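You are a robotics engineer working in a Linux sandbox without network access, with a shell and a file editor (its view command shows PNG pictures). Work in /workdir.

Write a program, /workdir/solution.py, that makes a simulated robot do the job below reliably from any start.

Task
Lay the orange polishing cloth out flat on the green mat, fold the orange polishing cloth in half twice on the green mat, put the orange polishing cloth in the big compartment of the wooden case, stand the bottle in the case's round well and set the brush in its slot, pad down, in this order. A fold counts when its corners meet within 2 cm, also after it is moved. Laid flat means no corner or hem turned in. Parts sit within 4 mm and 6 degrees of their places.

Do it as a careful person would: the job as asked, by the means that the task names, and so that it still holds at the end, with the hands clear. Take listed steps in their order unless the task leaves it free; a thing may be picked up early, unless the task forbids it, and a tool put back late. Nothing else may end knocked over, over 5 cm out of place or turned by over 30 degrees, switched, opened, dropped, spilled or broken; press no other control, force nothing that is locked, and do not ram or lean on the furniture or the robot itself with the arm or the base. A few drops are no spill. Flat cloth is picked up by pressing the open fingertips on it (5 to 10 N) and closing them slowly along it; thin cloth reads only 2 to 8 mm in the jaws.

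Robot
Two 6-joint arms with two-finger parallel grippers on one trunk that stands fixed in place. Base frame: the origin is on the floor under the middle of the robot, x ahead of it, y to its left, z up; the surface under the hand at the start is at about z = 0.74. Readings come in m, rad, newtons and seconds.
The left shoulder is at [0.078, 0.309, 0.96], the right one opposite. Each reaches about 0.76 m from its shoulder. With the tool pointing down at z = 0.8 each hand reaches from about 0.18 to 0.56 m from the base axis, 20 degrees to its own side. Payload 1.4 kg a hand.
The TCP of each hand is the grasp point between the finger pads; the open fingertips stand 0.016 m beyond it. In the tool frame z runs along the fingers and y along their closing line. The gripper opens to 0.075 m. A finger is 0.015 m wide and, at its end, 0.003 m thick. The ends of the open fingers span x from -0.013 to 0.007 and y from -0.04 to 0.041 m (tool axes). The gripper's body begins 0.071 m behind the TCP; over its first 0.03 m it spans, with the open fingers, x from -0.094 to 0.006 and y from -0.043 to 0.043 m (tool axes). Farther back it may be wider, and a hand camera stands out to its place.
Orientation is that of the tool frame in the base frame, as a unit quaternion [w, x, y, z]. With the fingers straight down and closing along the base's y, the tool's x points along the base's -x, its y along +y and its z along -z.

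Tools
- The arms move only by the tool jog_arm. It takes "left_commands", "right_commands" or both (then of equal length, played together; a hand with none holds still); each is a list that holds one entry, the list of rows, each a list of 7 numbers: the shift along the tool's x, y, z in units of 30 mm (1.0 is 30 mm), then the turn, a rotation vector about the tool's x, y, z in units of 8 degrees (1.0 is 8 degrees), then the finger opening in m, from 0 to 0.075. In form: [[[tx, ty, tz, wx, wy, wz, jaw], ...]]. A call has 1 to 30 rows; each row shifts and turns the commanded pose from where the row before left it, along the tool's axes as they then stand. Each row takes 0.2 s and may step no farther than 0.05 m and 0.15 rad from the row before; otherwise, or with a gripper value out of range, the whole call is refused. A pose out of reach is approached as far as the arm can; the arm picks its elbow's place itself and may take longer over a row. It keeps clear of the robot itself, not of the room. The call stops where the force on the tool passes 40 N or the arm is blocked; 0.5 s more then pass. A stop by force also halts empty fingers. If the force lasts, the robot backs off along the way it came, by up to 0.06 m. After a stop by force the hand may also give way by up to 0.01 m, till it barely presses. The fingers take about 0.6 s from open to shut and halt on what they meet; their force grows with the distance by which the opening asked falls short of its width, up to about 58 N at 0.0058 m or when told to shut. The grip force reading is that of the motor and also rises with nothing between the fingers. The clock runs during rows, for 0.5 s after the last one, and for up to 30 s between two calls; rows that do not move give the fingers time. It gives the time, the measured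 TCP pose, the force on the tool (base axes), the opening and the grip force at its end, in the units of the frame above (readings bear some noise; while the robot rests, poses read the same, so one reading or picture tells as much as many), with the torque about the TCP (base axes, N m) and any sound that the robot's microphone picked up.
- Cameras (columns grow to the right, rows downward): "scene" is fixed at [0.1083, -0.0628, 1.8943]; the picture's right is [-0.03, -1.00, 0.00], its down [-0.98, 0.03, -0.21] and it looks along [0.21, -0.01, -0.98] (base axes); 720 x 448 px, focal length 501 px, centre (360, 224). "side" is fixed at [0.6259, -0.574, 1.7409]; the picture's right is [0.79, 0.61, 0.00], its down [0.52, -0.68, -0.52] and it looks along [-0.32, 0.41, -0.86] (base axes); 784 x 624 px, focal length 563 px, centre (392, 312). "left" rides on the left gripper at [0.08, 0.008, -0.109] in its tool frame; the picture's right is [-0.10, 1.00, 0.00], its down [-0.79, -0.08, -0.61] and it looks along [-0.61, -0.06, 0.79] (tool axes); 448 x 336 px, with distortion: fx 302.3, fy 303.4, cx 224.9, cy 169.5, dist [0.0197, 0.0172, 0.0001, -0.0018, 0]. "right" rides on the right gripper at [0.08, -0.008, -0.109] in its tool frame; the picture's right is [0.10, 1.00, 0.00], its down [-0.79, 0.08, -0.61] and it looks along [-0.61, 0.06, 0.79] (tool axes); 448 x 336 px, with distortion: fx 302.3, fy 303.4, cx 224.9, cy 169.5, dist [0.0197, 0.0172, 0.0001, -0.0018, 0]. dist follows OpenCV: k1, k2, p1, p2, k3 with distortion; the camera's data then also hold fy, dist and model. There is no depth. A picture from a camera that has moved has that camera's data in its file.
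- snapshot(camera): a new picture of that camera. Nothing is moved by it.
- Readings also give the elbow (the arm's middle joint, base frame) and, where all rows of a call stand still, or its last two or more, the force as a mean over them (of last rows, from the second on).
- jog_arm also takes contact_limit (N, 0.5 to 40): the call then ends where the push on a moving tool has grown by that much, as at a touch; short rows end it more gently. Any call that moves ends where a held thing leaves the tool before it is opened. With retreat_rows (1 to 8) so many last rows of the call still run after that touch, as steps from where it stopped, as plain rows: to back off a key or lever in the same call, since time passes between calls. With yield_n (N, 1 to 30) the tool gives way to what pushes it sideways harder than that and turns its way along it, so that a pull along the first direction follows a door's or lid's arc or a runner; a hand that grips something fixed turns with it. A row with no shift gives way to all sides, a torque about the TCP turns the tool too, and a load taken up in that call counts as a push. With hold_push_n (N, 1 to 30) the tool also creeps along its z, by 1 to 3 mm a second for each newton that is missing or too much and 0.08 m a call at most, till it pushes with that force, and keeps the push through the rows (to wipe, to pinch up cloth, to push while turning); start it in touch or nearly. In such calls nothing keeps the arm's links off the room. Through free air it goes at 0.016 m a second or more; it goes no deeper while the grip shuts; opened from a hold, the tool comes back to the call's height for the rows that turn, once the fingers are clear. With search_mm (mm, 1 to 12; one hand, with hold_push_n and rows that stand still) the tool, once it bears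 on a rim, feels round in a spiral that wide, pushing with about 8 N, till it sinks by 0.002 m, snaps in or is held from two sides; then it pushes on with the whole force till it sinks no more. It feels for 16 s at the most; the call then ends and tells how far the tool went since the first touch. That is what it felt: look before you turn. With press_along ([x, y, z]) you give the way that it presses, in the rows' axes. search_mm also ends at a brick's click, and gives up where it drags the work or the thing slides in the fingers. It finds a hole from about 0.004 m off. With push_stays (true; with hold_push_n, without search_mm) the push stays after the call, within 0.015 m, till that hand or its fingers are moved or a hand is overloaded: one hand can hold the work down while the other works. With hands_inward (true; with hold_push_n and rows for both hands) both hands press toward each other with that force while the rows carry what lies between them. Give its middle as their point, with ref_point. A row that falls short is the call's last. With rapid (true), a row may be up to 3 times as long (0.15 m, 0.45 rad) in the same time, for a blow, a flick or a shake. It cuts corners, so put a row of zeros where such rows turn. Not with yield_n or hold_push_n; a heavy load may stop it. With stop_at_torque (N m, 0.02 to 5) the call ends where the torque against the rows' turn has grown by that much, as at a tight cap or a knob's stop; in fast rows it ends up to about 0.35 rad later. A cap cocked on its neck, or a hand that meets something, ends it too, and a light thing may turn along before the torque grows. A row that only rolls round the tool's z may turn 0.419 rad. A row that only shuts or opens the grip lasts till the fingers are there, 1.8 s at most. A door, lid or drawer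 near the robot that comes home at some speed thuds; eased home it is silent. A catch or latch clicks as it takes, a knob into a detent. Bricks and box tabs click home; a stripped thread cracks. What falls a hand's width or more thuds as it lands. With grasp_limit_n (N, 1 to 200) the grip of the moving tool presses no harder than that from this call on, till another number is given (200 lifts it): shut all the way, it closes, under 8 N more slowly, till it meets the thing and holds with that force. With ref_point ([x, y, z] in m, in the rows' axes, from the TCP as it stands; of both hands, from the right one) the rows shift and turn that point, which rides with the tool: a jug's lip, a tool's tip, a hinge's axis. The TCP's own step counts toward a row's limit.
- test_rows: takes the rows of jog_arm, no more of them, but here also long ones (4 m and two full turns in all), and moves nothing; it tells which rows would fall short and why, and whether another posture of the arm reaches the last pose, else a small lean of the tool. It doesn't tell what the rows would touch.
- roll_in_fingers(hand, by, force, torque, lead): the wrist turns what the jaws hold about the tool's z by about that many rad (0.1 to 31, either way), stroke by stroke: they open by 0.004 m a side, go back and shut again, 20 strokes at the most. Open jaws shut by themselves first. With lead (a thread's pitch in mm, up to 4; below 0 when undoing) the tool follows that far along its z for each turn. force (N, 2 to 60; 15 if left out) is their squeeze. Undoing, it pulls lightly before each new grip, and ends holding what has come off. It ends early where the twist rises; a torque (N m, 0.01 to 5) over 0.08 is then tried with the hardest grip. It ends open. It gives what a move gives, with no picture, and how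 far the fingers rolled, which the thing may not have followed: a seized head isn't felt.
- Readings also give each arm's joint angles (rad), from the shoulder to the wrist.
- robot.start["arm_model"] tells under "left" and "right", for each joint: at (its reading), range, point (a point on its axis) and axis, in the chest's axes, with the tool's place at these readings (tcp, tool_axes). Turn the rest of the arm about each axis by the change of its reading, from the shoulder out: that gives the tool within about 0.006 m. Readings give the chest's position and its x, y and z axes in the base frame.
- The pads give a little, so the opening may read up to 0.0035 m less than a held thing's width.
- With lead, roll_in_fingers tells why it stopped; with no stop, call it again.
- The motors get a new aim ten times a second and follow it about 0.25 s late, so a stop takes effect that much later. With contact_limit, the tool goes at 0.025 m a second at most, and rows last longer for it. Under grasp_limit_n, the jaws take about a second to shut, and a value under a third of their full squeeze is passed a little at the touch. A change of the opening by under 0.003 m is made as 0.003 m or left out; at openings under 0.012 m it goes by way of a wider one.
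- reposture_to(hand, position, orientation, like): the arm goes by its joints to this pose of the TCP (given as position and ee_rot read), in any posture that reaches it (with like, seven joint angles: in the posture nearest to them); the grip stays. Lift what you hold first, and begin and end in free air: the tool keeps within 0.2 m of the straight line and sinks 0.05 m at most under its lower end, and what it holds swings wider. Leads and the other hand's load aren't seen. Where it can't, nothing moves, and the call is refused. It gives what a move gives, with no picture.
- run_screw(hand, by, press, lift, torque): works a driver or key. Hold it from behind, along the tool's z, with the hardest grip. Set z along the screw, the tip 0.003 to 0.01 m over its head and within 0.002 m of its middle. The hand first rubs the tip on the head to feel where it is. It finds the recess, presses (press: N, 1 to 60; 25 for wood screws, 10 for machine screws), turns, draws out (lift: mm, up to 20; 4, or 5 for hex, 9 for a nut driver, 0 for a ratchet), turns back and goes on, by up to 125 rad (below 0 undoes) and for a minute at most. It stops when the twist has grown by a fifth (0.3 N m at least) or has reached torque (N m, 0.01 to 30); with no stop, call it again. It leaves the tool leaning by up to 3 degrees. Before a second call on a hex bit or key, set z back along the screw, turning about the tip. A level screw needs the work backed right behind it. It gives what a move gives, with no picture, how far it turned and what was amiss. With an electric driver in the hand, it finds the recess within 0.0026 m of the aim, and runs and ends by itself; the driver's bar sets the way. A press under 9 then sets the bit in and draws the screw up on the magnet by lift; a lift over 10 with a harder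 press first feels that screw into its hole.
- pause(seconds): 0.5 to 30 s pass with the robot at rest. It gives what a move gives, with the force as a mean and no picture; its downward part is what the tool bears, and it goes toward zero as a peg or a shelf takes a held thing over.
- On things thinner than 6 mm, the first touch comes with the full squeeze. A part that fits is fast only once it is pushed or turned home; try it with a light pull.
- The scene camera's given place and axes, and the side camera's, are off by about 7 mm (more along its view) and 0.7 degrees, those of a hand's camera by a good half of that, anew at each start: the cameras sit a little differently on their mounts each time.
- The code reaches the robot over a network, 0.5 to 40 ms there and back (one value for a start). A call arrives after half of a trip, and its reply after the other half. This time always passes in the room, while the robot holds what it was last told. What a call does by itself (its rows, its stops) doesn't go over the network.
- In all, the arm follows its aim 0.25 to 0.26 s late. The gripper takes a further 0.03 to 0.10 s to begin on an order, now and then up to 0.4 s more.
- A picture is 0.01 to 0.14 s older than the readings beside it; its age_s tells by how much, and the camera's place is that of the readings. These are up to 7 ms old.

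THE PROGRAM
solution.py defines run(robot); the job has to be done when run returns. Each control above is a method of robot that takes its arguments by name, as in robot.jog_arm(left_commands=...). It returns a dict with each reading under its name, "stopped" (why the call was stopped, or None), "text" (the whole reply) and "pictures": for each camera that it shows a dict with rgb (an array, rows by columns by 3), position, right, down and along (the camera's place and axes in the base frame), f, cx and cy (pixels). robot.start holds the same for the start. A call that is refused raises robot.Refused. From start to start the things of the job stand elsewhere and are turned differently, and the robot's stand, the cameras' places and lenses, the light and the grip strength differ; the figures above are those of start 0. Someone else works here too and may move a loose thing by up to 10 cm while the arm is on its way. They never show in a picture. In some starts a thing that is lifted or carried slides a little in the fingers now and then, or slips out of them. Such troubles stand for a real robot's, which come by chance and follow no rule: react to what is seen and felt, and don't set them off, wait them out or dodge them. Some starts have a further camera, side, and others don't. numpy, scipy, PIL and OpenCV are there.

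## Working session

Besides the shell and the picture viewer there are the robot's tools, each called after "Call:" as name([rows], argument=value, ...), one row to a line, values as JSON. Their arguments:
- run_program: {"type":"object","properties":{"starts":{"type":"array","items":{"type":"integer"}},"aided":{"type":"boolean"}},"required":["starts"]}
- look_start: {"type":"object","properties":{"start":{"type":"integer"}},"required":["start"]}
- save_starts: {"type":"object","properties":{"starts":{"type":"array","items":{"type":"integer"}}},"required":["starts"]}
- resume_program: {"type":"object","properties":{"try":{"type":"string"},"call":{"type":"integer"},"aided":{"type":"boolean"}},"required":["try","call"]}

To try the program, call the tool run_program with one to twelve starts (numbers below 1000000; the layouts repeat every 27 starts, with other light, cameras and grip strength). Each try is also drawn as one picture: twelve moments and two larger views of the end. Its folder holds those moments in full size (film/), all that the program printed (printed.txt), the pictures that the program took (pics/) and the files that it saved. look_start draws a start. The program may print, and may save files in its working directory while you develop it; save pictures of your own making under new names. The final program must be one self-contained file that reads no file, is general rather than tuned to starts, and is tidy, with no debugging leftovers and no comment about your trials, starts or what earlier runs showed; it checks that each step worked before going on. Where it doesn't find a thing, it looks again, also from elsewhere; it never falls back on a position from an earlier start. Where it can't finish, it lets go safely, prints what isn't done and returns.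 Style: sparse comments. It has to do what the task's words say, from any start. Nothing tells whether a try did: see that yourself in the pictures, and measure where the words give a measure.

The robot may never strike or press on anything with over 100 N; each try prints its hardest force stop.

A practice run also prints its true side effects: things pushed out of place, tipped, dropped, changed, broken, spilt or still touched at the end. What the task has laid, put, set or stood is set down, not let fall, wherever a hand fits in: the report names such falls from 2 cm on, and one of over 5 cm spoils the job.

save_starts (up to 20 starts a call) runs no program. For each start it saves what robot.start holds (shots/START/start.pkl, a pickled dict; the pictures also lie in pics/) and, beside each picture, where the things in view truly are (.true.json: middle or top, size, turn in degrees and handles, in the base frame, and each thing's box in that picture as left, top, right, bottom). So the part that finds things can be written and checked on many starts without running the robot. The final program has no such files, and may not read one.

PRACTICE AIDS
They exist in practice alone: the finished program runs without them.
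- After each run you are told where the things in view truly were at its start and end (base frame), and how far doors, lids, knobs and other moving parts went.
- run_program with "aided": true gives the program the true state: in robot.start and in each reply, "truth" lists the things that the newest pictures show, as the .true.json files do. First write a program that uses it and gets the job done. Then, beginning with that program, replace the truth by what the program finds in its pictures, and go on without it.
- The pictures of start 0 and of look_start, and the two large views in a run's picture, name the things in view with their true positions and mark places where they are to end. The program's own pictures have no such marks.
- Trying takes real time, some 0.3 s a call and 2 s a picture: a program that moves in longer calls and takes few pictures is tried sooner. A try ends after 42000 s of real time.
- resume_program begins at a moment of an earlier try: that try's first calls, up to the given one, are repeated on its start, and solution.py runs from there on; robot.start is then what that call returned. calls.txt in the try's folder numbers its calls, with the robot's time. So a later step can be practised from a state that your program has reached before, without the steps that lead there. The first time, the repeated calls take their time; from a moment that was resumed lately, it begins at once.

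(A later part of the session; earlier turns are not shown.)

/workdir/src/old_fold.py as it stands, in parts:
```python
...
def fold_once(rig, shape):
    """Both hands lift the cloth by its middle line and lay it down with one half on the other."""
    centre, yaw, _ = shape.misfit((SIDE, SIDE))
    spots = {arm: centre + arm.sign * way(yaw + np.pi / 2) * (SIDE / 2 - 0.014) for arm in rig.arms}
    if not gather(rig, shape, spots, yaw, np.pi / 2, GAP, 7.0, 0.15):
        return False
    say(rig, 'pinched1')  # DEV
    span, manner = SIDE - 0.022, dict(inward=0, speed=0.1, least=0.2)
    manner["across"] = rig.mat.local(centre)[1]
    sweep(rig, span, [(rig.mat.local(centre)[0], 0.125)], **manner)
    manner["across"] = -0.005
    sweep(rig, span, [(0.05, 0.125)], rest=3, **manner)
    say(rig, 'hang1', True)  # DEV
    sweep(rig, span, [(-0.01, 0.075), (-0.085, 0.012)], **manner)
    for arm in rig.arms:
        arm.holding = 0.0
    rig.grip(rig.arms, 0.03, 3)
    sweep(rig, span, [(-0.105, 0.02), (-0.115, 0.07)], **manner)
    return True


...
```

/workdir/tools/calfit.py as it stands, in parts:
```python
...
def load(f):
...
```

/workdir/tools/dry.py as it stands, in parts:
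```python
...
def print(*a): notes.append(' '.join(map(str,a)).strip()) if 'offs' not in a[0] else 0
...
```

View /workdir/view/t.png

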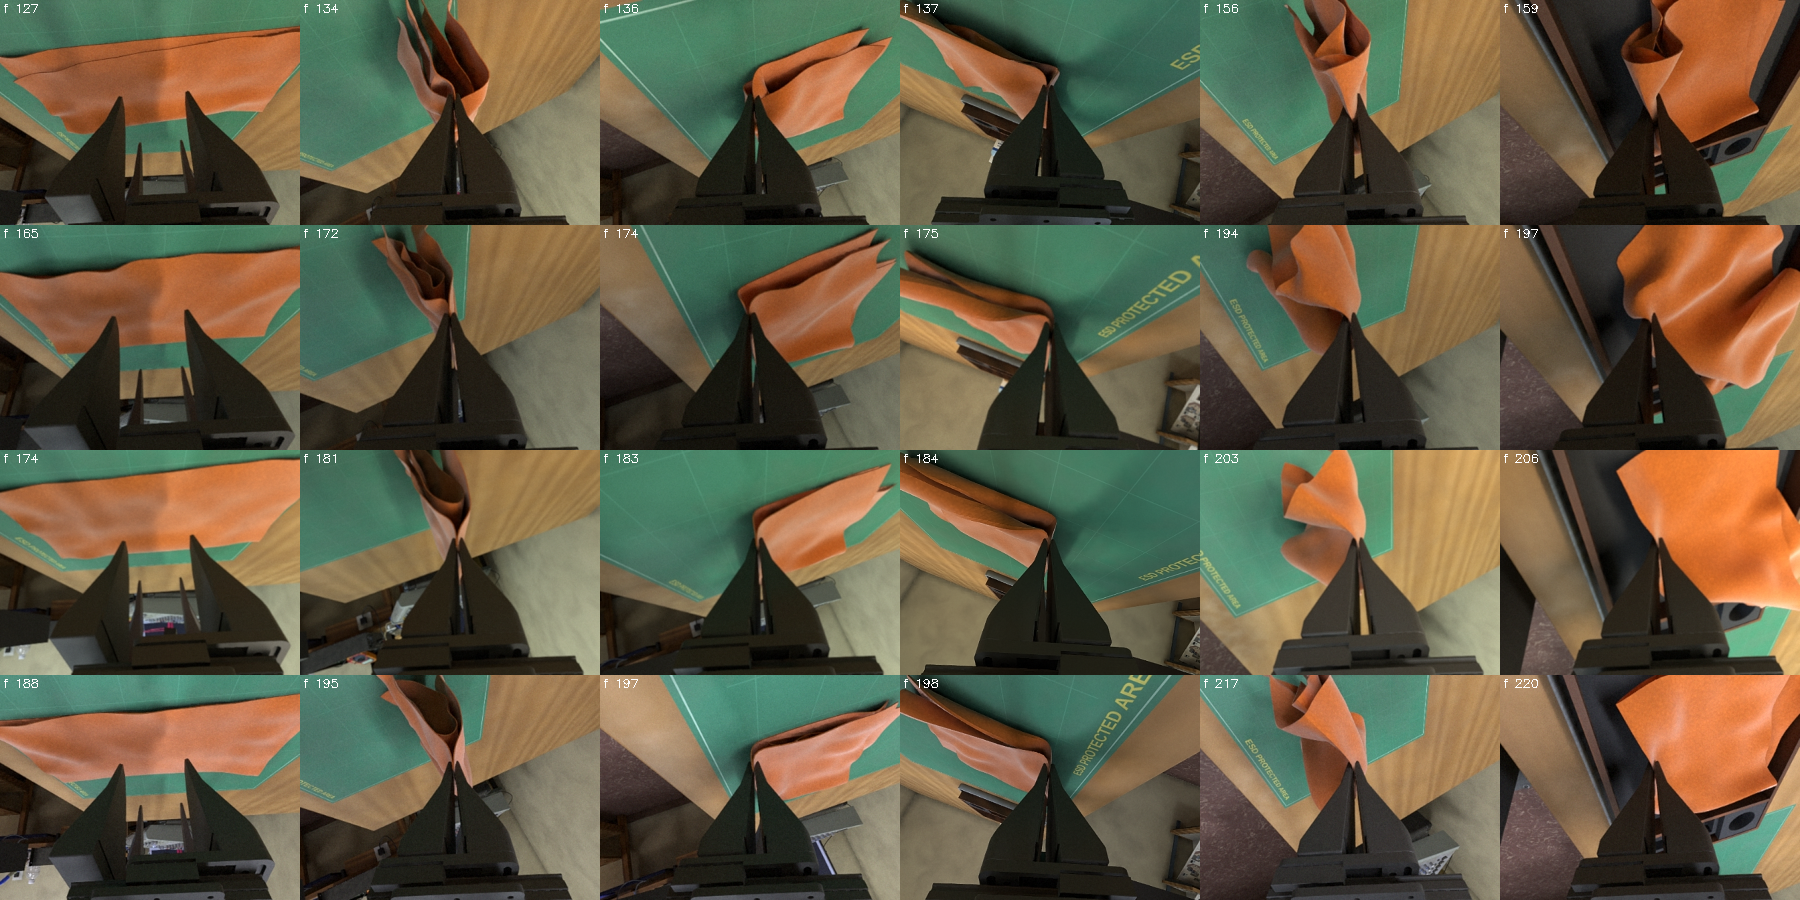

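```bash
cd /workdir && grep -n '"""' src/old_fold.py src/exp2[0-9].py src/exp3[0-9].py src/exp4[0-9].py src/exp5*.py | cut -c1-200; for i in 25 26 27 29 30 31 32 35 36 37 38 42 43 45; do echo "== exp$i: $(grep -h '^def ' src/exp$i.py | tr '\n' ' ') | $(grep -oh "say(rig, '[^']*'" src/exp$i.py | sed "s/say(rig, //" | tr '\n' ' ')"; done; ls runs | sed -n '95,200p' | tr '\n' ' '
```

```text
src/old_fold.py:9:    """Whether the hand's camera still finds the cloth where the survey did."""
src/old_fold.py:20:    """Pinches up a ridge of the cloth at each arm's spot; `yaw` is the cloth's own."""
src/old_fold.py:38:    """Both hands lift the cloth by its middle line and lay it down with one half on the other."""
src/old_fold.py:59:    """Draws both layers of a hem up into an arch under which a finger fits."""
src/old_fold.py:71:    """Slides the left hand's lower finger under an edge and shuts the hand on it."""
src/old_fold.py:96:    """Takes the left fingertips through (xy, height, lean), the hand leaning to the left at least that much."""
src/old_fold.py:108:    """The left hand takes the strip's left end by its faces and lays it on the right end."""
src/old_fold.py:141:    """Takes the folded cloth by its crease and draws it over the case's wall into the big compartment."""
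src/exp38.py:2:    """Left hand closing along `ahead`; its lower (or upper) fingertip at xy."""
src/exp50.py:3:    """Both hands lift the cloth by its middle line, give it a quarter turn and lay one half on the other."""
== exp25: def blade(xy, height, ahead, lean, gap, side): def scoop(rig, arm, xy, ahead, lean, gap, side, push, depth): def main(robot):  | 'after' 
== exp26: def closeups(rig, what): def blade(xy, height, ahead, lean, gap, side): def scoop(rig, arm, xy, ahead, side, depth, lean=0.9, gap=0.03, push=1.5): def main(robot):  | 'START' 'gripped' 'mid' 'down' 'open' 
== exp27: def blade(xy, height, ahead, lean, gap, side, tilt=0.0): def press_row(arm, xy, ahead, lean, gap, side, push): def shot(rig, arm, label): keep(rig, label, [rig.look(arm)]) def edge_pinch(rig, arm, xy, ahead, side, g0=0.06, push=6, stack=0.004, label='e'): def pin(rig, arm, xy, push=4): def unpin(rig, arm): def hook(rig, arm, xy, ahead, side, depth, lean, gap, pinat, push=2.0, label='h'): def test(rig, arm, xy, d, label): def end_of(rig, arm): def main(robot):  | 'LIFT ' 'back' 
== exp29: def shot(rig, arm, label): keep(rig, label, [rig.look(arm)]) def outside(rig, arm, key, s, push, label): def main(robot):  | 'LIFT ' 'back' 
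== exp30: def shot(rig, arm, label): keep(rig, label, [rig.look(arm)]) def both(rig, arm): shot(rig, arm, 'o'); keep(rig, 'o', [rig.look('side')]) def outside(rig, arm, key, s, push, label): def main(robot):  | 'hang' 'half' 'down' 'free' 
== exp31: def shot(rig, arm, label): keep(rig, label, [rig.look(arm)]) def all3(rig, label): def nip(rig, arm, xy, inward, depth, least, push=5): def flip(rig, holds, ahead, tail, hook, low): def nearest(rig, xy): def drag(rig, holds, shift): def main(robot):  | 'up' 'down' 'open' 'free' 'ONCE' 'held2' 'TWICE' 'TWICE' 
== exp32: def shot(rig, arm, label): keep(rig, label, [rig.look(arm)]) def all3(rig, label, third='side'): def nip(rig, arm, xy, inward, depth, least, push=5): def zlay(rig, holds, ahead, goals, tail, low): def nearest(rig, xy): def main(robot):  | 'hang' 'far' 'near' 'down' 'free' 'ONCE' 'held2' 'TWICE' 
== exp35: def main(robot):  | 'both' 'hang' 'down' 'open' 
== exp36: def main(robot):  | 'half' 'down' 'open' 
== exp37: def fold2(rig, shape, lift=0.06, slope=0.26, pull=0.002, spread=0.0, arc=((0.17, 0.125), (0.165, 0.10), (0.11, 0.09), (0.06, 0.06), (0.025, 0.03), (0, 0.012)), lean=0.3): def main(robot):  | 'ridge' 'both' 'hang' 'half' 'down' 
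== exp38: def wedge(xy, ahead, lean, gap, height=0.0, inner=False): def grip_a(rig, edge, ahead, g0=0.05, stack=0.006, push=5): def grip_b(rig, edge, ahead, lean=0.75, gap=0.04, depth=0.025): def lay_in(rig, ahead): def main(robot):  | 'mid' 'shut' 'mid' 'shut' 'hang' 'over' 'down' 
== exp42: def main(robot):  | 
== exp43: def main(robot):  | 
== exp45: def main(robot):  | 'ready' 
038_start2 038_start21 038_start5 038_start9 039_start8 040_start8 041_start8 042_start17 043_start14 044_start8 045_start8 046_start8 047_start8 048_start8 049_start8 050_start8 051_start17 052_start17 053_start17 054_start17 055_start17 056_start17 057_start17 058_start17 059_start17 060_start17 061_start0 062_start0 063_start0 064_start0 065_start0 066_start0 067_start0 068_start17 069_start17 070_start0 071_start17 072_start17 073_start0 074_start11 075_start0 076_start17 077_start0 078_start11 079_start11 080_start11 081_start11 082_start8 083_start11 084_start11 085_start8 086_start8 087_start0 088_start11 089_start8 090_start14 
```

```bash
cd /workdir && cat src/d_spread.py
```

```text
# ---------------------------------------------------------------- spreading the cloth

HEM = 0.008
ONE_LAYER = 0.0025


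def survey(rig):
    views = rig.overview()
    shape = Shape(views, Grid(rig.mat.point(0, -0.1), 0.48, 0.0015), rig.obstacles)
    keep(rig, 'survey', views)  # DEV
    return shape


def lane(rig):
    """Where across the mat both arms work best."""
    return np.clip(-rig.mat.centre[1], -0.035, 0.035)


def inside(xy, inward, closing, gap):
    """The spot nearest to a corner at which both open fingertips stand on the cloth."""
    sides = [way(heading(inward) + turn) for turn in (-np.pi / 4, np.pi / 4)]
    return xy + sum(u * (HEM + 0.003 * abs(cross(u, closing)) + gap / 2 * abs(u @ closing)) for u in sides)


def closer(rig, arm, xy, inward, within=0.015):
    """The corner near `xy` as the hand's camera shows it, or None if there is no cloth there."""
    view = rig.look(arm)
    close = Shape([view], Grid(xy, 0.09, 0.0007), rig.obstacles)
    keep(rig, 'close', [view], xy=xy, corner=True)  # DEV
    if close.area < 0.001 or np.linalg.norm(close.ring - xy, axis=1).min() > within + 0.005:
        return None
    for c in close.corners:
        if norm(c.xy - xy) < within and c.known > 0.5 and c.blunt < 0.01:
            return c.xy, c.inward
    return close.ring[np.argmin(np.linalg.norm(close.ring - xy, axis=1))], inward


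def take(rig, corners, gap=GAP, slack=0.7, single=False):
    """Each arm pinches its corner (xy, inward, turn), the ridge being turned from the corner's middle line."""
    depth = dict.fromkeys(corners, 0.0)

    def places(arms):
        found = {}
        for arm in arms:
            xy, inward, turn = corners[arm]
            xy, ridge = xy + depth[arm] * inward, heading(inward) + turn
            R = pinch_tool(rig, arm, inside(xy, inward, way(ridge + np.pi / 2), gap), ridge, slack,
                           0.3 * (len(corners) - 1))
            if R is None:
                print('   no tool', arm.side, mm(xy - rig.mat.centre))  # DEV
                return None
            found[arm] = inside(xy, inward, R[:2, 1], gap), R
            arm.body = wrap(heading(inward) - facing(R))
        return found

    corners = dict(corners)
    for attempt in range(3):
        arms = [arm for arm in corners if not arm.holding]
        plan = places(arms)
        if plan is None or not hover(rig, {arm: ((xy + corners[arm][0]) / 2, R) for arm, (xy, R) in plan.items()}, gap):
            return False
        for arm in arms:
            seen = closer(rig, arm, *corners[arm][:2])
            if seen is None:
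                print('   not there')  # DEV
                return False
            corners[arm] = (*seen, corners[arm][2])
        plan = places(arms)
        if plan is None:
            return False
        pinch(rig, plan, gap)
        for arm in arms: d = np.linalg.norm(_data[-1]['own'][:, :2] - corners[arm][0], axis=1); print('   take', arm.side, mm(corners[arm][0] - rig.mat.centre), 'c%d miss %d' % (d.argmin(), 1000 * d.min()), 'body %.1f tilt %.2f gap %d' % (arm.body, np.arccos(-plan[arm][1][2, 2]), gap * 1000), 'w %d' % (arm.width * 1e4))  # DEV
        again = [arm for arm in arms if not arm.holding or single and attempt < 2 and arm.width > ONE_LAYER]
        if not again:
            return True
        gap += 0.01 * any(not arm.holding for arm in again)
        for arm in again:
            depth[arm] += 0.02 * bool(arm.holding)
        let_go(rig, again, gap)
    return False


def release(rig, arms):
    let_go(rig, arms)
    rig.park(*arms)


def trail(rig, arm, length=0.33):
    """Lets the cloth hang from one hand and draws it out on the table, its tail towards the other arm."""
    mat, s = rig.mat, arm.sign
    start = mat.point(-0.10, -0.12 * s + (s < 0) * 0.04)
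    start[1] = np.clip(start[1], -0.16, 0.06)
    along = unit([0.42, 0.9 * s])
    yaw = heading(-along) - arm.body
    here = tip(arm)
    carry(rig, {arm: [[*(here[:2] + start) / 2, length - 0.05, yaw], [*start, length + 0.02, yaw]]}, rest=2)
    carry(rig, {arm: [[*(start + along * 0.13), length - 0.08, yaw],
                      [*(start + along * (length + 0.04)), 0.035 + 0.015 * s, yaw]]}, speed=0.15, least=0.45)


def sweep(rig, span, path, inward, across=None, **options):
    """Takes both hands abreast through waypoints (x on the mat, height)."""
    across = lane(rig) if across is None else across
    carry(rig, {arm: [[*rig.mat.point(x, across + arm.sign * span / 2), height, -arm.sign * inward - arm.body]
                      for x, height in path] for arm in rig.arms}, **options)


def between(rig):
    return norm((tip(rig.left) - tip(rig.right))[:2])


def draw(rig, span, inward, start, end, height):
    """Lets the cloth hang between both hands and draws it down on the mat."""
    sweep(rig, min(between(rig), span), [(0.0, 0.22)], inward, least=0.4)
    sweep(rig, span, [(start, 0.225)], inward, least=0.4, rest=2)
    say(rig, '  hang %.3f of %.3f' % (between(rig), span))  # DEV
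    sweep(rig, span, [(start + 0.4 * (end - start), 0.165), (end, height)], inward, speed=0.15, least=0.4)


def lay_away(rig, inward):
    draw(rig, between(rig) + 0.012, inward, -0.16, 0.085, 0.015)


def lay_flat(rig, span):
    """Draws the cloth towards the robot; the hands touch down moving back, or the near hem would turn under."""
    draw(rig, span, np.pi / 4, min(0.18, 0.71 - rig.mat.centre[0]), -0.081, 0.027)
    sweep(rig, span, [(-0.076, 0.012), (-0.059, 0.006)], np.pi / 4, speed=0.08, least=0.4)
    places = {arm: (tip(arm)[:2], pinch_tool(rig, arm, tip(arm)[:2], facing(arm.aim[1]), 0.3, 0.3)) for arm in rig.arms}
    if all(R is not None for _, R in places.values()):
        iron(rig, places, shift=rig.mat.R[:2, :2] @ [-0.044, 0])


def first_hold(rig, shape, tried):
    for c, arm in product(shape.corners, (rig.right, rig.left)):
        fresh = all(norm(c.xy - xy) > 0.015 for xy in tried)
        if fresh and c.known > 0.5 and pinch_tool(rig, arm, c.xy + 0.03 * c.inward, heading(c.inward)) is not None:
            tried.append(c.xy)
            return take(rig, {arm: (c.xy, c.inward, 0)}, 0.04)
    tried.clear()
    return False


def open_out(rig, holder):
    """From any hold to the farthest corner, from there to a neighbouring one; then lays the cloth down by these two.
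    Returns whether its near edge is the one that was dragged, and so the clean one."""
    trail(rig, holder)
    free, shape, grip = rig.other(holder), survey(rig), tip(holder)[:2]
    far = np.linalg.norm(shape.ring - grip, axis=1)
    say(rig, 'trail %s far %.3f' % (holder.side, far.max()))  # DEV
    tails = [(c.xy, c.inward) for c in shape.corners if norm(c.xy - grip) > far.max() - 0.03]
    xy, inward = tails[0] if tails else (shape.ring[np.argmax(far)], shape.inward[np.argmax(far)])
    if not take(rig, {free: (xy, inward, 0)}, 0.036):
        return False
    lay_away(rig, np.pi / 2)
    release(rig, [holder])
    holder, free = free, holder
    shape, grip = survey(rig), tip(holder)[:2]
    say(rig, 'folded')  # DEV
    print('   corners', [(mm(c.xy - rig.mat.centre), mm(norm(c.xy - grip)), round(float(c.cost), 1), round(float(max(u @ unit(grip - c.xy) for u in c.sides)), 2), 'T' if np.linalg.norm(own(rig)[:, :2] - c.xy, axis=1).min() < 0.01 else '') for c in shape.corners[:3]])  # DEV
    near = [c for c in shape.corners if 0.14 < norm(c.xy - grip) < 0.26 and c.xy[0] < grip[0] - 0.07]
    if not near:
        return False
    c = near[0]
    edge = max(c.sides, key=lambda u: u @ (grip - c.xy))
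    clean = norm(c.xy - grip) > 0.185 and c.cost < 12 and edge @ unit(grip - c.xy) > 0.93
    if not take(rig, {free: (c.xy, c.inward, np.pi / 4 * np.sign(cross(c.inward, grip - c.xy)))}, single=True):
        return False
    clean = clean and max(arm.width for arm in rig.arms) < ONE_LAYER
    print('   clean', clean, mm(between(rig)))  # DEV
    if clean:
        lay_flat(rig, min(between(rig) + 0.025, 0.228))
    else:
        lay_away(rig, np.pi / 4)
    release(rig, rig.arms)
    return not clean


def stretch(rig, shape):
    """Drags the corners, two opposite ones at a time, to where those of the flat cloth belong."""
    centre = np.array([-0.008, lane(rig)])
    done, misfits = None, []
    for _ in range(4):
        misfits.append(shape.misfit((SIDE, SIDE))[2])
        corners, _ = shape.box()
        moves = {key: rig.mat.point(*(centre + np.array(key) * (SIDE / 2 + 0.002))) - xy for key, xy in corners.items()}
        say(rig, '  stretch misfit %d moves %d' % (1000 * misfits[-1], 1000 * max(map(norm, moves.values()))))  # DEV
        if is_flat(rig, shape) or len(misfits) > 2 and misfits[-1] > 0.5 * misfits[-3]:
            break
        k = -done if done else max((1, -1), key=lambda k: max(moves[-k, 1] @ [-k, 1], moves[k, -1] @ [k, -1]))
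        stroke(rig, {arm: (corners[key] - 0.014 * np.array(key), corners[key] - 0.014 * np.array(key) + moves[key], 3.0)
                     for arm, key in ((rig.left, (-k, 1)), (rig.right, (k, -1)))})
        shape, done = survey(rig), k
    return shape


def is_flat(rig, shape):
    centre, yaw, misfit = shape.misfit((SIDE, SIDE))
    return (misfit < 0.0065 and abs(yaw - rig.mat.yaw) < 0.12 and abs(rig.mat.local(centre)[1] - lane(rig)) < 0.02
            and (np.abs(rig.mat.local(shape.ring)) < MAT_HALF).all())


def relay(rig, shape, dragged):
    """Takes a half spread cloth by its near edge and lays it anew; turned over if that edge is in doubt."""
    corners, _ = shape.box()
    near, depth = corners[-1, 1] - corners[-1, -1], min(norm(corners[1, s] - corners[-1, s]) for s in (1, -1))
    clean = norm(near) > 0.22 and (dragged or depth > 0.24) and all(
        any(norm(c.xy - corners[-1, s]) < 0.012 and c.cost < 12 for c in shape.corners) for s in (1, -1))
    say(rig, 'relay clean %s' % clean)  # DEV
    holds = {arm: (corners[-1, arm.sign], way(heading(near) - np.pi / 2 - arm.sign * np.pi / 4), -arm.sign * np.pi / 4)
             for arm in rig.arms}
    taken = take(rig, holds, slack=0.4)
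    clean = clean and max(arm.width for arm in rig.arms) < ONE_LAYER
    if taken and clean:
        lay_flat(rig, min(between(rig) + 0.02, 0.238))
    elif taken:
        lay_away(rig, np.pi / 4)
    release(rig, rig.arms)
    return taken and not clean


def spread(rig):
    tried, relays, dragged = [], 0, False
    for _ in range(40):
        try:
            holder = next((arm for arm in rig.arms if arm.holding), None)
            if holder:
                release(rig, [rig.other(holder)])
                relays, dragged = 0, open_out(rig, holder)
                continue
            rig.park()
            shape = survey(rig)
            say(rig, 'free area %.2f stray %d' % (shape.area / SIDE ** 2, 1000 * shape.box()[1]))  # DEV
            if shape.area > 0.8 * SIDE ** 2 and shape.box()[1] < 0.012 and not dragged:
                shape = stretch(rig, shape)
            if is_flat(rig, shape):
                return shape
            if shape.area > 0.6 * SIDE ** 2 and relays < 4:
                relays, dragged = relays + 1, relay(rig, shape, dragged)
            else:
                first_hold(rig, shape, tried)
        except Setback as slip:
            print(slip)  # DEV
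            dragged = False
    raise Failed("the cloth would not lie flat")
```

```bash
cd /workdir && for d in runs/06[1-9]_* runs/07[0-4]_*; do echo $d; grep -v 'unmoved\|tool\|extents\|pinched1\|hang1\|down1\|TWICE\|start open\|down2\|down3\|end open' $d/log.txt | cut -c1-130 | sed 's/open [0-9.]* //'; done; cat src/exp46.py
```

```text
runs/061_start0
[120 198s] fold_once [69, 6, 70] top 16 [[-130,113,1],[125,130,1],[111,130,12],[-133,87,5]] w [258, 251]
   PAIRS [26, 18, 18, 26]
   tilt L 0.64
[133 218s] ridge top 60 [[-126,64,1],[120,83,1],[109,86,12],[-124,38,5]] w [600, 19]
  setback fold_twice the left hand missed the ridge
[145 247s] fold_twice [94, 12, 67] top 20 [[-133,84,1],[122,98,1],[112,102,11],[-134,61,6]] w [251, 247]
   tilt L 0.64
  setback fold_twice the pinch missed the cloth
[159 273s] fold_twice [89, 8, 68] top 17 [[-134,91,1],[121,99,1],[110,101,12],[-137,68,6]] w [251, 255]
   tilt L 0.64
[171 296s] ridge top 63 [[-129,75,1],[112,75,1],[101,78,12],[-130,52,6]] w [600, 27]
  setback fold_twice the left hand missed the ridge
[183 325s] fold_twice [93, 17, 64] top 27 [[-136,85,1],[117,80,1],[107,84,12],[-138,62,6]] w [251, 247]
   SPREAD 256
EXC <run_path>.Setback: a move was cut short []
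runs/062_start0
   offs [[[1,3,11]],[[-1,0,1]],[[-1,0,1]]] [[3, 7]]
[129 210s] pinched top 21 [[-127,98,1],[127,101,1],[116,103,11],[-129,71,5]] w [258, 19]
[135 216s] h 0.030 t 0.55 top 41 [[-127,97,1],[127,100,1],[116,102,12],[-129,71,5]] w [749, 19]
[139 218s] h 0.040 t 0.75 top 56 [[-126,94,1],[126,97,1],[112,99,13],[-127,68,5]] w [749, 19]
[143 219s] h 0.050 t 0.90 top 72 [[-120,87,1],[123,91,1],[107,94,11],[-120,60,5]] w [749, 19]
[147 220s] h 0.060 t 1.00 top 83 [[-114,83,1],[119,85,1],[102,90,9],[-112,57,5]] w [749, 19]
runs/063_start0
   offs [[[0,2,10]],[[1,-1,2]],[[0,0,2]]] [[3, 7]]
[129 215s] pinched top 23 [[-125,95,1],[128,98,1],[117,99,11],[-127,69,5]] w [258, 23]
[134 221s] d 0.000 top 55 [[-122,80,1],[121,88,1],[109,88,13],[-123,54,5]] w [745, 23]
[137 222s] d 0.015 top 56 [[-117,71,1],[115,85,1],[102,84,14],[-118,46,5]] w [745, 23]
[140 223s] d 0.030 top 57 [[-113,59,1],[109,76,1],[95,74,14],[-115,33,5]] w [745, 23]
[143 224s] d 0.045 top 57 [[-110,46,1],[105,63,1],[92,61,14],[-112,21,5]] w [745, 23]
[146 225s] d 0.060 top 57 [[-107,33,1],[102,51,1],[89,48,14],[-110,8,5]] w [745, 23]
[149 226s] d 0.075 top 57 [[-105,19,1],[99,39,1],[85,36,14],[-108,-7,5]] w [745, 23]
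runs/064_start0
tilt 0.43999999999999984
   offs [[[3,-1,10],[0,0,9]],[[1,-2,2],[1,1,0]],[[-1,-1,1],[2,2,0]]] [[3, 7], [-3, 105]]
[130 210s] pinched top 28 [[-127,105,1],[120,116,1],[81,134,11],[-105,104,6]] w [19, 19]
    apart 16
[133 212s] lifted top 54 [[-120,104,1],[112,116,1],[73,138,9],[-98,101,6]] w [19, 19]
    apart 16
[136 213s] dragged top 58 [[-99,100,1],[98,106,1],[56,121,9],[-77,94,6]] w [19, 19]
    apart 16
[139 214s] open top 57 [[-99,100,1],[98,105,1],[55,120,11],[-77,94,6]] w [448, 19]
    apart 16
[142 215s] low top 54 [[-99,100,1],[97,104,1],[53,119,11],[-77,94,6]] w [448, 19]
    apart 35
[145 223s] both top 57 [[-102,95,1],[72,109,1],[26,117,11],[-77,91,6]] w [38, 19]
    apart 35
runs/065_start0
tilt 0.43999999999999984
[126 203s] hover top 16 [[-130,113,1],[125,130,1],[111,130,12],[-133,87,5]] w [460, 460]
    apart 25
   edge 4 crease -9223372036854775808 width -9223372036854775808
EXC ValueError: cannot convert float NaN to integer [('main', 1920)]
runs/066_start0
tilt 0.43999999999999984
[126 203s] hover top 16 [[-130,113,1],[125,130,1],[111,130,12],[-133,87,5]] w [460, 460]
    apart 24
   edge 3 crease -8 width 126
   offs [[[0,-1,11],[-1,-1,9]],[[1,-1,2],[-2,2,-1]],[[0,-1,1],[-1,1,-1]]] [[3, 9], [-4, 124]]
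[134 217s] pinched top 29 [[-117,108,1],[103,118,1],[98,116,12],[-116,95,6]] w [15, 19]
    apart 34
[137 218s] lifted top 52 [[-107,110,1],[95,122,1],[90,120,12],[-106,98,7]] w [15, 19]
    apart 34
[140 219s] lifted top 89 [[-79,108,1],[65,122,1],[63,121,7],[-78,96,6]] w [15, 19]
    apart 34
[143 221s] lifted top 141 [[-12,107,10],[-6,112,9],[3,112,23],[-18,97,17]] w [15, 19]
    apart 34
runs/067_start0
   tilt L 0.44 [0, 2]
   offs [[[-1,0,12],[1,0,8]],[[-3,4,-1],[0,1,2]],[[-1,4,-1],[-3,2,1]]] [[-4, 125], [3, 9]]
  setback fold_twice the pinch missed the cloth
[142 243s] fold_twice [67, 6, 69] top 17 [[-122,118,1],[133,107,1],[124,109,12],[-125,96,6]] w [247, 251]
   tilt L 0.44 [0, 2]
   offs [[[3,-1,12],[-1,-1,11]],[[0,2,-1],[-1,-1,1]],[[0,0,0],[1,0,1]]] [[7, 115], [1, -1]]
  setback fold_twice the pinch missed the cloth
[156 284s] fold_twice [75, 11, 67] top 16 [[-119,128,1],[119,113,1],[109,115,12],[-134,98,5]] w [247, 251]
   tilt L 0.44 [0, -1]
   offs [[[1,-1,12],[0,-2,8]],[[-1,1,0],[-1,-1,1]],[[5,0,0],[1,0,1]]] [[-4, 112], [-10, 2]]
[163 303s] both top 29 [[-123,126,1],[104,100,1],[90,104,11],[-117,114,8]] w [15, 23]
[167 306s] hang2 top 137 [[33,79,1],[97,71,1],[102,93,15],[65,109,14]] w [15, 23]
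[178 319s] fold_twice [103, 112, 21] top 28 [[29,84,1],[49,52,12],[13,109,9],[-2,121,1]] w [236, 239]
[184 327s] c top 28 [[29,84,1],[49,52,12],[13,109,9],[-2,121,1]] w [236, 239]
runs/068_start17
  setback fold_twice the cloth has been moved
[155 260s] fold_twice [73, 4, 70] top 11 [[-131,36,11],[-129,29,1],[122,30,1],[119,27,6]] w [246, 251]
  setback fold_twice the cloth has been moved
[162 272s] fold_twice [73, 4, 69] top 11 [[-131,36,11],[-129,29,1],[122,30,1],[119,27,6]] w [246, 251]
  setback fold_twice the cloth has been moved
[169 283s] fold_twice [74, 4, 71] top 11 [[-131,36,11],[-129,29,1],[122,30,1],[119,27,6]] w [246, 251]
[175 292s] c top 11 [[-131,36,11],[-129,29,1],[122,30,1],[119,27,6]] w [246, 251]
runs/069_start17
[150 254s] hover top 11 [[-131,36,11],[-129,29,1],[122,30,1],[119,27,6]] w [455, 200]
   slid -10
[154 258s] pushed top 12 [[-127,32,12],[-126,28,1],[124,26,1],[121,22,6]] w [455, 200]
[156 259s] up top 13 [[-127,32,13],[-127,28,1],[124,26,1],[121,22,6]] w [455, 200]
  crease moved [2, -7]
  hem moved [2, -7]
[161 268s] ready top 13 [[-127,32,13],[-127,28,1],[124,26,1],[121,22,6]] w [455, 460]
   offs [[[2,1,9],[2,1,11]],[[2,1,0],[2,2,2]],[[-1,0,0],[1,3,2]]] [[-5, -88], [-4, 18]]
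[166 276s] pinched top 24 [[-114,30,14],[-115,27,1],[103,31,1],[97,27,4]] w [25, 18]
[168 277s] lifted top 50 [[-107,26,13],[-108,23,1],[93,33,1],[87,29,4]] w [25, 18]
[170 278s] lifted top 90 [[-68,32,8],[-68,28,1],[60,34,1],[54,31,2]] w [25, 18]
   ! 171 left hand out of reach, approached as far as the arm can: row 1 (row 1: the arm can't take that pose from this posture; s
[172 279s] lifted top 100 [[-56,28,6],[-56,24,1],[50,29,1],[45,25,2]] w [25, 18]
runs/070_start0
IN 0.021 PUSH 7.0 G 0.046 tilt 0.44 apart 17
   offs [[[1,-1,11],[-1,1,10]],[[1,-1,1],[0,3,0]],[[-2,1,2],[2,2,0]]] [[3, 9], [-3, 107]]
[130 219s] pinched top 29 [[-112,121,1],[108,124,1],[89,127,13],[-115,99,6]] w [19, 23]
[132 221s] lifted top 90 [[-68,128,1],[63,124,1],[47,127,4],[-74,107,4]] w [19, 23]
runs/071_start17
IN 0.014 PUSH 7.0 G 0.046 tilt 0.60 apart 44
   offs [[[0,2,9],[3,1,13]],[[1,0,0],[0,3,-2]],[[1,2,0],[-1,3,-2]]] [[-7, -81], [-5, 25]]
[151 247s] pinched top 25 [[-114,40,13],[-115,35,1],[101,30,1],[92,25,4]] w [23, 21]
[153 249s] lifted top 86 [[-79,35,9],[-80,30,1],[60,35,1],[50,31,2]] w [23, 21]
runs/072_start17
   offs [[[4,0,12],[2,-1,10]],[[1,3,-2],[0,-2,-1]],[[-3,4,-1],[-1,-2,-1]]] [[-6, 149], [-3, -59]]
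[136 239s] fold_once [64, 4, 68] top 9 [[-145,32,8],[-142,24,1],[111,41,1],[107,40,5]] w [246, 258]
   PAIRS [11, 11, 6, 6]
   tilt L 0.44 [0, 1]
   offs [[[1,2,11],[-1,0,9]],[[0,4,-1],[-1,-1,0]],[[-1,5,-1],[-1,0,0]]] [[-17, 26], [-12, -80]]
[142 260s] both top 27 [[-127,34,10],[-126,30,1],[92,42,1],[86,39,4]] w [25, 21]
[144 263s] hang2 top 141 [[41,41,17],[60,35,16],[67,38,12],[75,40,26]] w [25, 21]
[154 277s] fold_twice [90, 122, 4] top 15 [[-9,36,1],[-3,27,2],[0,30,3],[-3,26,6]] w [242, 239]
   SPREAD 13
   tilt pack 0.10
[164 296s] shut top 20 [[-9,36,1],[-4,27,2],[0,30,3],[-4,26,6]] w [39, 239]
[166 299s] hang3 top 167 [[-69,36,41],[-47,30,42],[-42,31,38],[-36,25,44]] w [39, 239]
[176 315s] pack None top 24 [[22,415,11],[25,408,11],[27,410,12],[25,404,17]] w [251, 239]
   bay 10 [132, 133] [71, 70]
   PACKED True 13
runs/073_start0
   offs [[[3,2,10],[2,0,8]],[[1,3,-1],[0,-1,1]],[[3,2,0],[0,0,1]]] [[-7, 149], [-7, -59]]
[120 204s] fold_once [70, 6, 69] top 17 [[-131,112,1],[124,130,1],[111,129,12],[-134,81,6]] w [258, 258]
   PAIRS [32, 17, 17, 32]
   tilt L 0.44 [0, 2]
   offs [[[2,2,8],[2,0,10]],[[3,3,0],[1,-1,1]],[[5,1,0],[1,-1,1]]] [[-3, 113], [3, 8]]
[126 218s] both top 32 [[-111,118,1],[106,129,1],[89,133,11],[-120,86,5]] w [23, 23]
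[128 221s] hang2 top 142 [[88,127,13],[99,127,15],[105,138,42],[65,91,5]] w [23, 23]
[138 239s] fold_twice [97, 125, 9] top 26 [[26,113,3],[28,119,4],[11,124,13],[7,103,1]] w [243, 239]
   SPREAD 27
   tilt pack 0.20
[148 257s] shut top 28 [[18,114,4],[17,115,5],[-11,122,16],[1,106,1]] w [99, 239]
[150 260s] hang3 top 170 [[-22,119,54],[-8,116,57],[-6,129,87],[-18,93,45]] w [95, 239]
[160 276s] pack None top 38 [[11,423,15],[12,419,16],[-33,434,25],[24,393,11]] w [251, 239]
   bay 16 [141, 151] [74, 83]
   PACKED False 72
runs/074_start11
   offs [[[-1,1,13],[3,0,12]],[[-2,1,1],[1,-1,0]],[[-1,0,1],[2,-1,0]]] [[-3, 143], [-3, -65]]
   ! 155 left hand out of reach, approached as far as the arm can: row 2 (row 2: the arm would meet the other arm; short by 0.014 
[158 265s] fold_once [69, 6, 70] top 16 [[116,73,9],[-138,61,1],[-146,49,2],[107,74,2]] w [259, 256]
   PAIRS [11, 14, 14, 11]
   tilt L 0.44 [0, 0]
   offs [[[-1,1,18],[2,-2,14]],[[-4,3,2],[0,-4,1]],[[-5,1,2],[-1,-4,1]]] [[-13, 56], [-6, -46]]
[164 285s] both top 31 [[88,71,11],[-91,73,1],[-131,59,3],[90,72,2]] w [19, 19]
[166 289s] hang2 top 143 [[88,64,20],[53,69,39],[35,28,1],[51,38,1]] w [19, 19]
[176 301s] fold_twice [105, 112, 15] top 26 [[3,63,16],[-28,80,4],[-5,39,1],[12,30,0]] w [237, 240]
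   SPREAD 64
   tilt pack 0.15
[186 319s] shut top 29 [[-14,67,19],[-27,81,3],[-7,39,1],[11,33,1]] w [16, 240]
[188 322s] hang3 top 170 [[-38,61,52],[-87,52,48],[-24,-9,1],[-28,-2,1]] w [16, 240]
[198 338s] pack [263, 127, 147] top 64 [[12,428,19],[10,426,11],[-45,222,11],[90,314,1]] w [253, 240]
   bay 51 [189, 214] [119, 137]
   PACKED False 214
IN, PUSH, G, ROWS, TMAX = 0.014, 7.0, 0.046, 8, 0.6
def main(robot):
    global LIMIT
    LIMIT = 3000
    rig = begin(robot)
    rig.park()
    shape = survey(rig)
    left, right, mat = rig.left, rig.right, rig.mat
    centre, yaw, _ = shape.misfit(STRIP)
    ahead, across = way(yaw), way(yaw + np.pi / 2)
    hem, crease = rim(shape, centre, across), rim(shape, centre, -across) + 0.007 * across
    def look(s): shot(rig, left, 'f'); say(rig, s)
    t = next((t for t in np.arange(TMAX, 0.0, -0.02) if clear(rig, tipped(hem - IN * across, 0, tool(yaw - np.pi / 2, t)))), 0.3)
    RL, RR = tool(yaw - np.pi / 2, t), tool(yaw + np.pi / 2, 0.6)
    rig.swing({left: tipped(hem - 0.005 * across, 0.04, RL), right: tipped(crease, 0.04, RR)}, jaw=G)
    spot = rim(Shape([rig.look(left)], Grid(hem, 0.06, 0.0005)), centre, across) - IN * across
    print('IN', IN, 'PUSH', PUSH, 'G', G, 'tilt %.2f' % t, 'apart', mm(apart({left: tipped(spot, 0, RL), right: tipped(crease, 0, RR)})))
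    pinch(rig, {right: (crease, RR), left: (spot, RL)}, G, PUSH, rows=ROWS)
    look('pinched')
    rig.move({right: tipped(crease, 0.08, RR), left: tipped(spot, 0.08, RL)}, speed=0.08, rest=1)
    look('lifted')
```

```bash
cd /workdir && for d in runs/039_* runs/04[0-9]_* runs/05[1-8]_*; do echo "$d: $(grep -A1 '^def main' $d/solution.py | tail -1 | cut -c1-20) $(wc -l < $d/log.txt)"; grep -v 'unmoved\|tool\|extents\|pinched1\|hang1\|down1\|start open\|down2\|down3\|end open\|offs\|half\|down\|open open' $d/log.txt | cut -c1-130 | sed 's/open [0-9.]* //' | tail -5; done
```

```text
runs/039_start8:     rig = begin(robo 51
   ask 11.0 w 10.5 grip 0.0 Fz 19.8 [-71, -82, -30, -33]
   ask 7.0 w 7.1 grip 0.0 Fz 20.3 [-72, -81, -30, -33]
   ask 3.5 w 3.7 grip 0.0 Fz 19.9 [-75, -83, -30, -33]
   ask 0.0 w 1.5 grip 58.8 Fz 19.7 [-75, -83, -30, -33]
[247 389s] after top 29 [[11,3,16],[17,-23,3],[62,-160,1],[46,-198,3]] w [344, 304]
runs/040_start8:     rig = begin(robo 25
   s 5 toe -13 -1 F [ -1.1 -11.6  11.3] [[0, 0], [0, 0], [0, 0], [0, 0]]
   s 18 toe -1 -2 F [ -2.2 -13.6  14.4] [[0, 0], [0, 0], [0, 0], [0, 0]]
   s 30 toe 11 -1 F [ -0.3 -10.2  11.1] [[0, 0], [0, 0], [0, 0], [0, 0]]
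   w 25
[218 348s] after top 17 [[38,161,1],[38,156,3],[11,-92,9],[7,-89,1]] w [0, 301]
runs/041_start8:     rig = begin(robo 11
[173 279s] gripped top 19 [[37,162,1],[37,158,3],[19,-87,1],[17,-85,1]] w [295, 22]
[176 282s] mid top 103 [[36,164,1],[36,160,3],[23,5,94],[21,5,80]] w [295, 22]
   tip [-22, 139, 18]
   ! 181 right hand out of reach, approached as far as the arm can: row 4 (row 4: the arm can't take that pose from this posture; 
[187 298s] TWICE top 20 [[36,166,1],[33,165,1],[48,181,6],[51,172,11]] w [295, 245]
runs/042_start17:     rig = begin(robo 11
[142 238s] gripped top 16 [[45,158,13],[41,161,1],[40,-91,1],[35,-85,2]] w [297, 0]
[145 240s] mid top 13 [[45,158,13],[41,161,1],[40,-91,1],[38,-88,4]] w [297, 0]
   tip [-19, 140, 16]
   ! 150 right hand out of reach, approached as far as the arm can: row 3 (row 3: the arm is stretched; short by 0.005 m and 0.0 r
[156 257s] TWICE top 13 [[45,158,13],[41,161,1],[40,-91,1],[38,-88,4]] w [297, 251]
runs/043_start14:     rig = begin(robo 11
[187 294s] gripped top 15 [[39,171,13],[33,-72,2],[33,-78,1],[41,173,1]] w [296, 19]
[190 296s] mid top 88 [[39,171,13],[33,54,81],[38,-80,1],[41,173,1]] w [296, 19]
   tip [-21, 139, 17]
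   ! 195 right hand out of reach, approached as far as the arm can: row 5 (row 5: the arm is stretched; short by 0.009 m and 0.0 r
[201 311s] TWICE top 30 [[38,173,12],[39,149,7],[80,22,1],[41,175,1]] w [296, 244]
runs/044_start8:     global LIMIT 30
   square misfit 39
   toe [4, 9, 3] [-0.1 -0.6  0.2]
   toe [-5, -19, 1] [-2.7  1.1  0.8]
   apart 71
EXC <run_path>.Failed: pack []
runs/045_start8:     rig = begin(robo 19
[229 341s] back top 25 [[23,129,1],[30,111,2],[29,-98,1],[39,-86,1]] w [0, 254]
   F [-0.1 -3.   3.4] apart 42
   w 31 tip 49 7
[249 365s] LIFT h2 top 77 [[22,129,1],[28,111,2],[28,-44,50],[35,-44,47]] w [0, 31]
[253 376s] back top 26 [[21,131,1],[28,114,2],[36,-57,1],[50,-63,0]] w [0, 251]
runs/046_start8:     rig = begin(robo 10
[182 288s] under top 47 [[29,146,1],[31,128,2],[-31,-97,2],[-1,-95,3]] w [19, 542]
[193 299s] gripped top 26 [[29,144,1],[30,126,2],[-11,-55,2],[10,-60,15]] w [298, 19]
[197 301s] mid top 105 [[29,144,1],[30,126,2],[-9,33,80],[10,42,93]] w [298, 19]
   ! 203 right hand out of reach, approached as far as the arm can: row 4 (row 4: the arm can't take that pose from this posture; 
[209 317s] TWICE top 26 [[30,144,1],[31,126,2],[-14,176,11],[11,146,2]] w [298, 248]
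runs/047_start8:     rig = begin(robo 15
[232 342s] LIFT d top 59 [[19,146,1],[20,139,4],[19,-100,50],[4,-97,6]] w [698, 15]
[235 346s] back top 26 [[19,146,1],[20,139,5],[36,-101,3],[5,-99,1]] w [698, 595]
e miss [[-3, 3], [-2, -4], [14, -244], [-17, -242]] tilt 0.25
[250 360s] LIFT e top 57 [[17,138,43],[11,130,46],[38,-95,5],[14,-90,1]] w [698, 19]
[253 364s] back top 22 [[32,145,8],[19,145,6],[38,-94,6],[14,-89,1]] w [698, 598]
runs/048_start8:     rig = begin(robo 10
[200 316s] hang top 220 [[29,138,83],[34,158,90],[68,186,103],[82,178,123]] w [34, 245]
[210 322s] free top 32 [[33,89,1],[12,92,1],[40,127,2],[48,106,1]] w [499, 245]
(1, 1) miss [[-2, -39], [-23, -36], [5, -1], [13, -22]] tilt 0.00
[223 349s] hang top 209 [[9,63,1],[5,76,14],[-30,75,202],[-35,70,203]] w [28, 245]
[233 355s] free top 45 [[-12,1,1],[-26,6,2],[43,112,14],[50,102,12]] w [502, 245]
runs/049_start8:     rig = begin(robo 15
    apart 82 [[-3.0, 2.0, -1.0], [-1.0, -0.0, 0.0]]
[173 262s] free top 26 [[-12,139,18],[26,159,1],[30,-93,1],[-15,-86,5]] w [347, 347]
[176 265s] ONCE top 26 [[-12,139,18],[26,159,1],[30,-93,1],[-15,-86,5]] w [347, 347]
  nip right miss [3, 40] yaw 0.80 tilt 0.30
    w 22 apart 268
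runs/051_start17:     global LIMIT 14
[134 231s] ONCE top 33 [[-145,75,1],[-150,54,1],[100,71,1],[103,67,2]] w [297, 299]
   strip misfit 42
   nip right miss [41, 62, 250, 252] yaw 0.94 tilt 0.20
[144 245s] crease held top 63 [[-120,43,34],[-121,32,13],[82,63,1],[83,58,3]] w [297, 23]
EXC <run_path>.Failed: fold2 []
runs/052_start17:     global LIMIT 11
[134 231s] ONCE top 33 [[-136,55,5],[-120,17,1],[118,28,1],[114,45,4]] w [297, 297]
   strip misfit 12
   nip right miss [88, 125, 269, 272] yaw 0.78 tilt 0.20
[144 245s] crease held top 52 [[-164,-9,1],[-124,-14,1],[101,20,1],[83,34,6]] w [297, 25]
EXC <run_path>.Failed: fold2 []
runs/053_start17:     global LIMIT 12
[140 233s] ONCE top 17 [[-131,29,17],[-118,13,1],[121,33,1],[116,31,6]] w [196, 198]
   strip misfit 4
   nip left miss [6, 15, 242, 247] yaw -0.76 tilt 0.15
[151 255s] free corners held top 43 [[-132,43,14],[-115,19,7],[99,44,1],[89,43,5]] w [30, 198]
EXC <run_path>.Failed: fold2 []
runs/054_start17:     global LIMIT 28
[169 269s] near top 67 [[-56,120,55],[-65,112,34],[-82,45,1],[-47,113,1]] w [25, 16]
    apart 51 [[-0.0, -1.0, 0.0], [-0.0, 1.0, -0.0]]
[185 282s] free top 48 [[-91,88,27],[-85,84,1],[-83,45,1],[-47,113,1]] w [451, 301]
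[191 292s] TWICE top 48 [[-91,88,27],[-85,84,1],[-83,45,1],[-47,113,1]] w [451, 301]
   square misfit 20
runs/055_start17:     global LIMIT 7
True
[148 244s] pinched top 23 [[-127,20,13],[-126,18,1],[120,16,1],[115,13,6]] w [196, 21]
[156 250s] h 0.040 top 54 [[-116,18,12],[-115,15,1],[108,15,1],[103,12,5]] w [596, 21]
[160 251s] h 0.065 top 79 [[-97,15,10],[-96,12,1],[84,16,1],[80,12,4]] w [596, 21]
[164 252s] h 0.090 top 102 [[-63,15,6],[-61,12,1],[62,14,1],[58,11,3]] w [596, 21]
runs/056_start17:     global LIMIT 10
[168 257s] both top 79 [[-77,27,10],[-76,24,1],[65,23,1],[63,18,2]] w [32, 21]
span 98
[172 259s] hang top 169 [[-16,18,43],[-2,6,39],[6,19,40],[11,13,51]] w [32, 21]
   ! 173 left hand out of reach, approached as far as the arm can: row 1 (row 1: the arm can't take that pose from this posture; s
[188 279s] TWICE top 50 [[-30,34,6],[3,12,1],[5,24,1],[13,26,0]] w [242, 239]
runs/057_start17:     global LIMIT 8
   ok True 35
   ok True 35
   ok True 35
   ok True 143
[195 281s] TWICE top 23 [[-50,22,1],[-41,8,1],[-48,40,1],[-50,30,3]] w [242, 239]
runs/058_start17:     global LIMIT 12
   ok True 47 [16, 13] [0.54 0.64]
   ok True 47 [67, 67] [0.63 0.5 ]
   ok True 167 [122, 118] [0.47 0.57]
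[178 276s] TWICE top 15 [[-26,27,1],[-19,23,2],[-18,32,2],[-24,29,6]] w [239, 239]
   SPREAD 9
```

```bash
cd /workdir && cat src/exp42.py | head -40; python3 - <<'P'
import pickle,glob
for d in ('062_start0','055_start17'):
    print([pickle.load(open(f,'rb'))['label'] for f in sorted(glob.glob('runs/%s/d0*.pkl'%d))])
P
CROP=0 python3 tools/raw.py runs/062_start0 f 4 400
```

```text
def main(robot):
    global LIMIT
    LIMIT = 3000
    rig = begin(robot)
    rig.park()
    shape = survey(rig)
    left, right, mat = rig.left, rig.right, rig.mat
    centre, yaw, _ = shape.misfit(STRIP)
    ahead, across = way(yaw), way(yaw + np.pi / 2)
    crease = centre - across * (SIDE / 4 - 0.008)
    spot = crease + 0.098 * across
    def look(s): shot(rig, left, 'f'); shot(rig, 'side', 'f'); say(rig, s); print('    apart', mm(apart({a: a.aim for a in rig.arms})))
    most = lambda xy, h, top: next((t for t in np.arange(top, 0.3, -0.02) if clear(rig, tipped(xy, h, tool(yaw - np.pi / 2, t)))), 0.3)
    t = most(spot, 0, 0.6); print('tilt', t)
    RL, RR = tool(yaw - np.pi / 2, t), tool(yaw + np.pi / 2, 0.6)
    rig.swing({right: tipped(crease - 0.02 * across, 0.06, RR), left: tipped(spot + 0.02 * across, 0.06, RL)}, jaw=GAP)
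    pinch(rig, {right: (crease, RR), left: (spot, RL)}, GAP, 7.0, rows=8)
    look('pinched')
    rig.move({right: tipped(crease, 0.04, RR), left: tipped(spot, 0.04, RL)}, speed=0.08, rest=1)
    look('lifted')
    d = 0.025 * across
    rig.move({right: tipped(crease - d, 0.04, RR), left: tipped(spot - d, 0.04, RL)}, speed=0.08, rest=1)
    look('dragged')
    unclasp(rig, [left], 0.045)
    look('open')
    RL = tool(yaw - np.pi / 2, most(spot - d, 0.02, 0.7))
    rig.move({left: tipped(spot - d, 0.02, RL)}, speed=0.08, rest=1)
    look('low')
    rig.grip([left], 0, 5)
    look('both')
['survey', 'f', 'f', 'f', 'f', 'f', 'f', 'f', 'f', 'f', 'f', 'f', 'f']
['survey', 'f', 'f', 'f', 'f', 'f', 'f', 'f', 'f', 'f', 'f', 'f', 'f', 'f']
```

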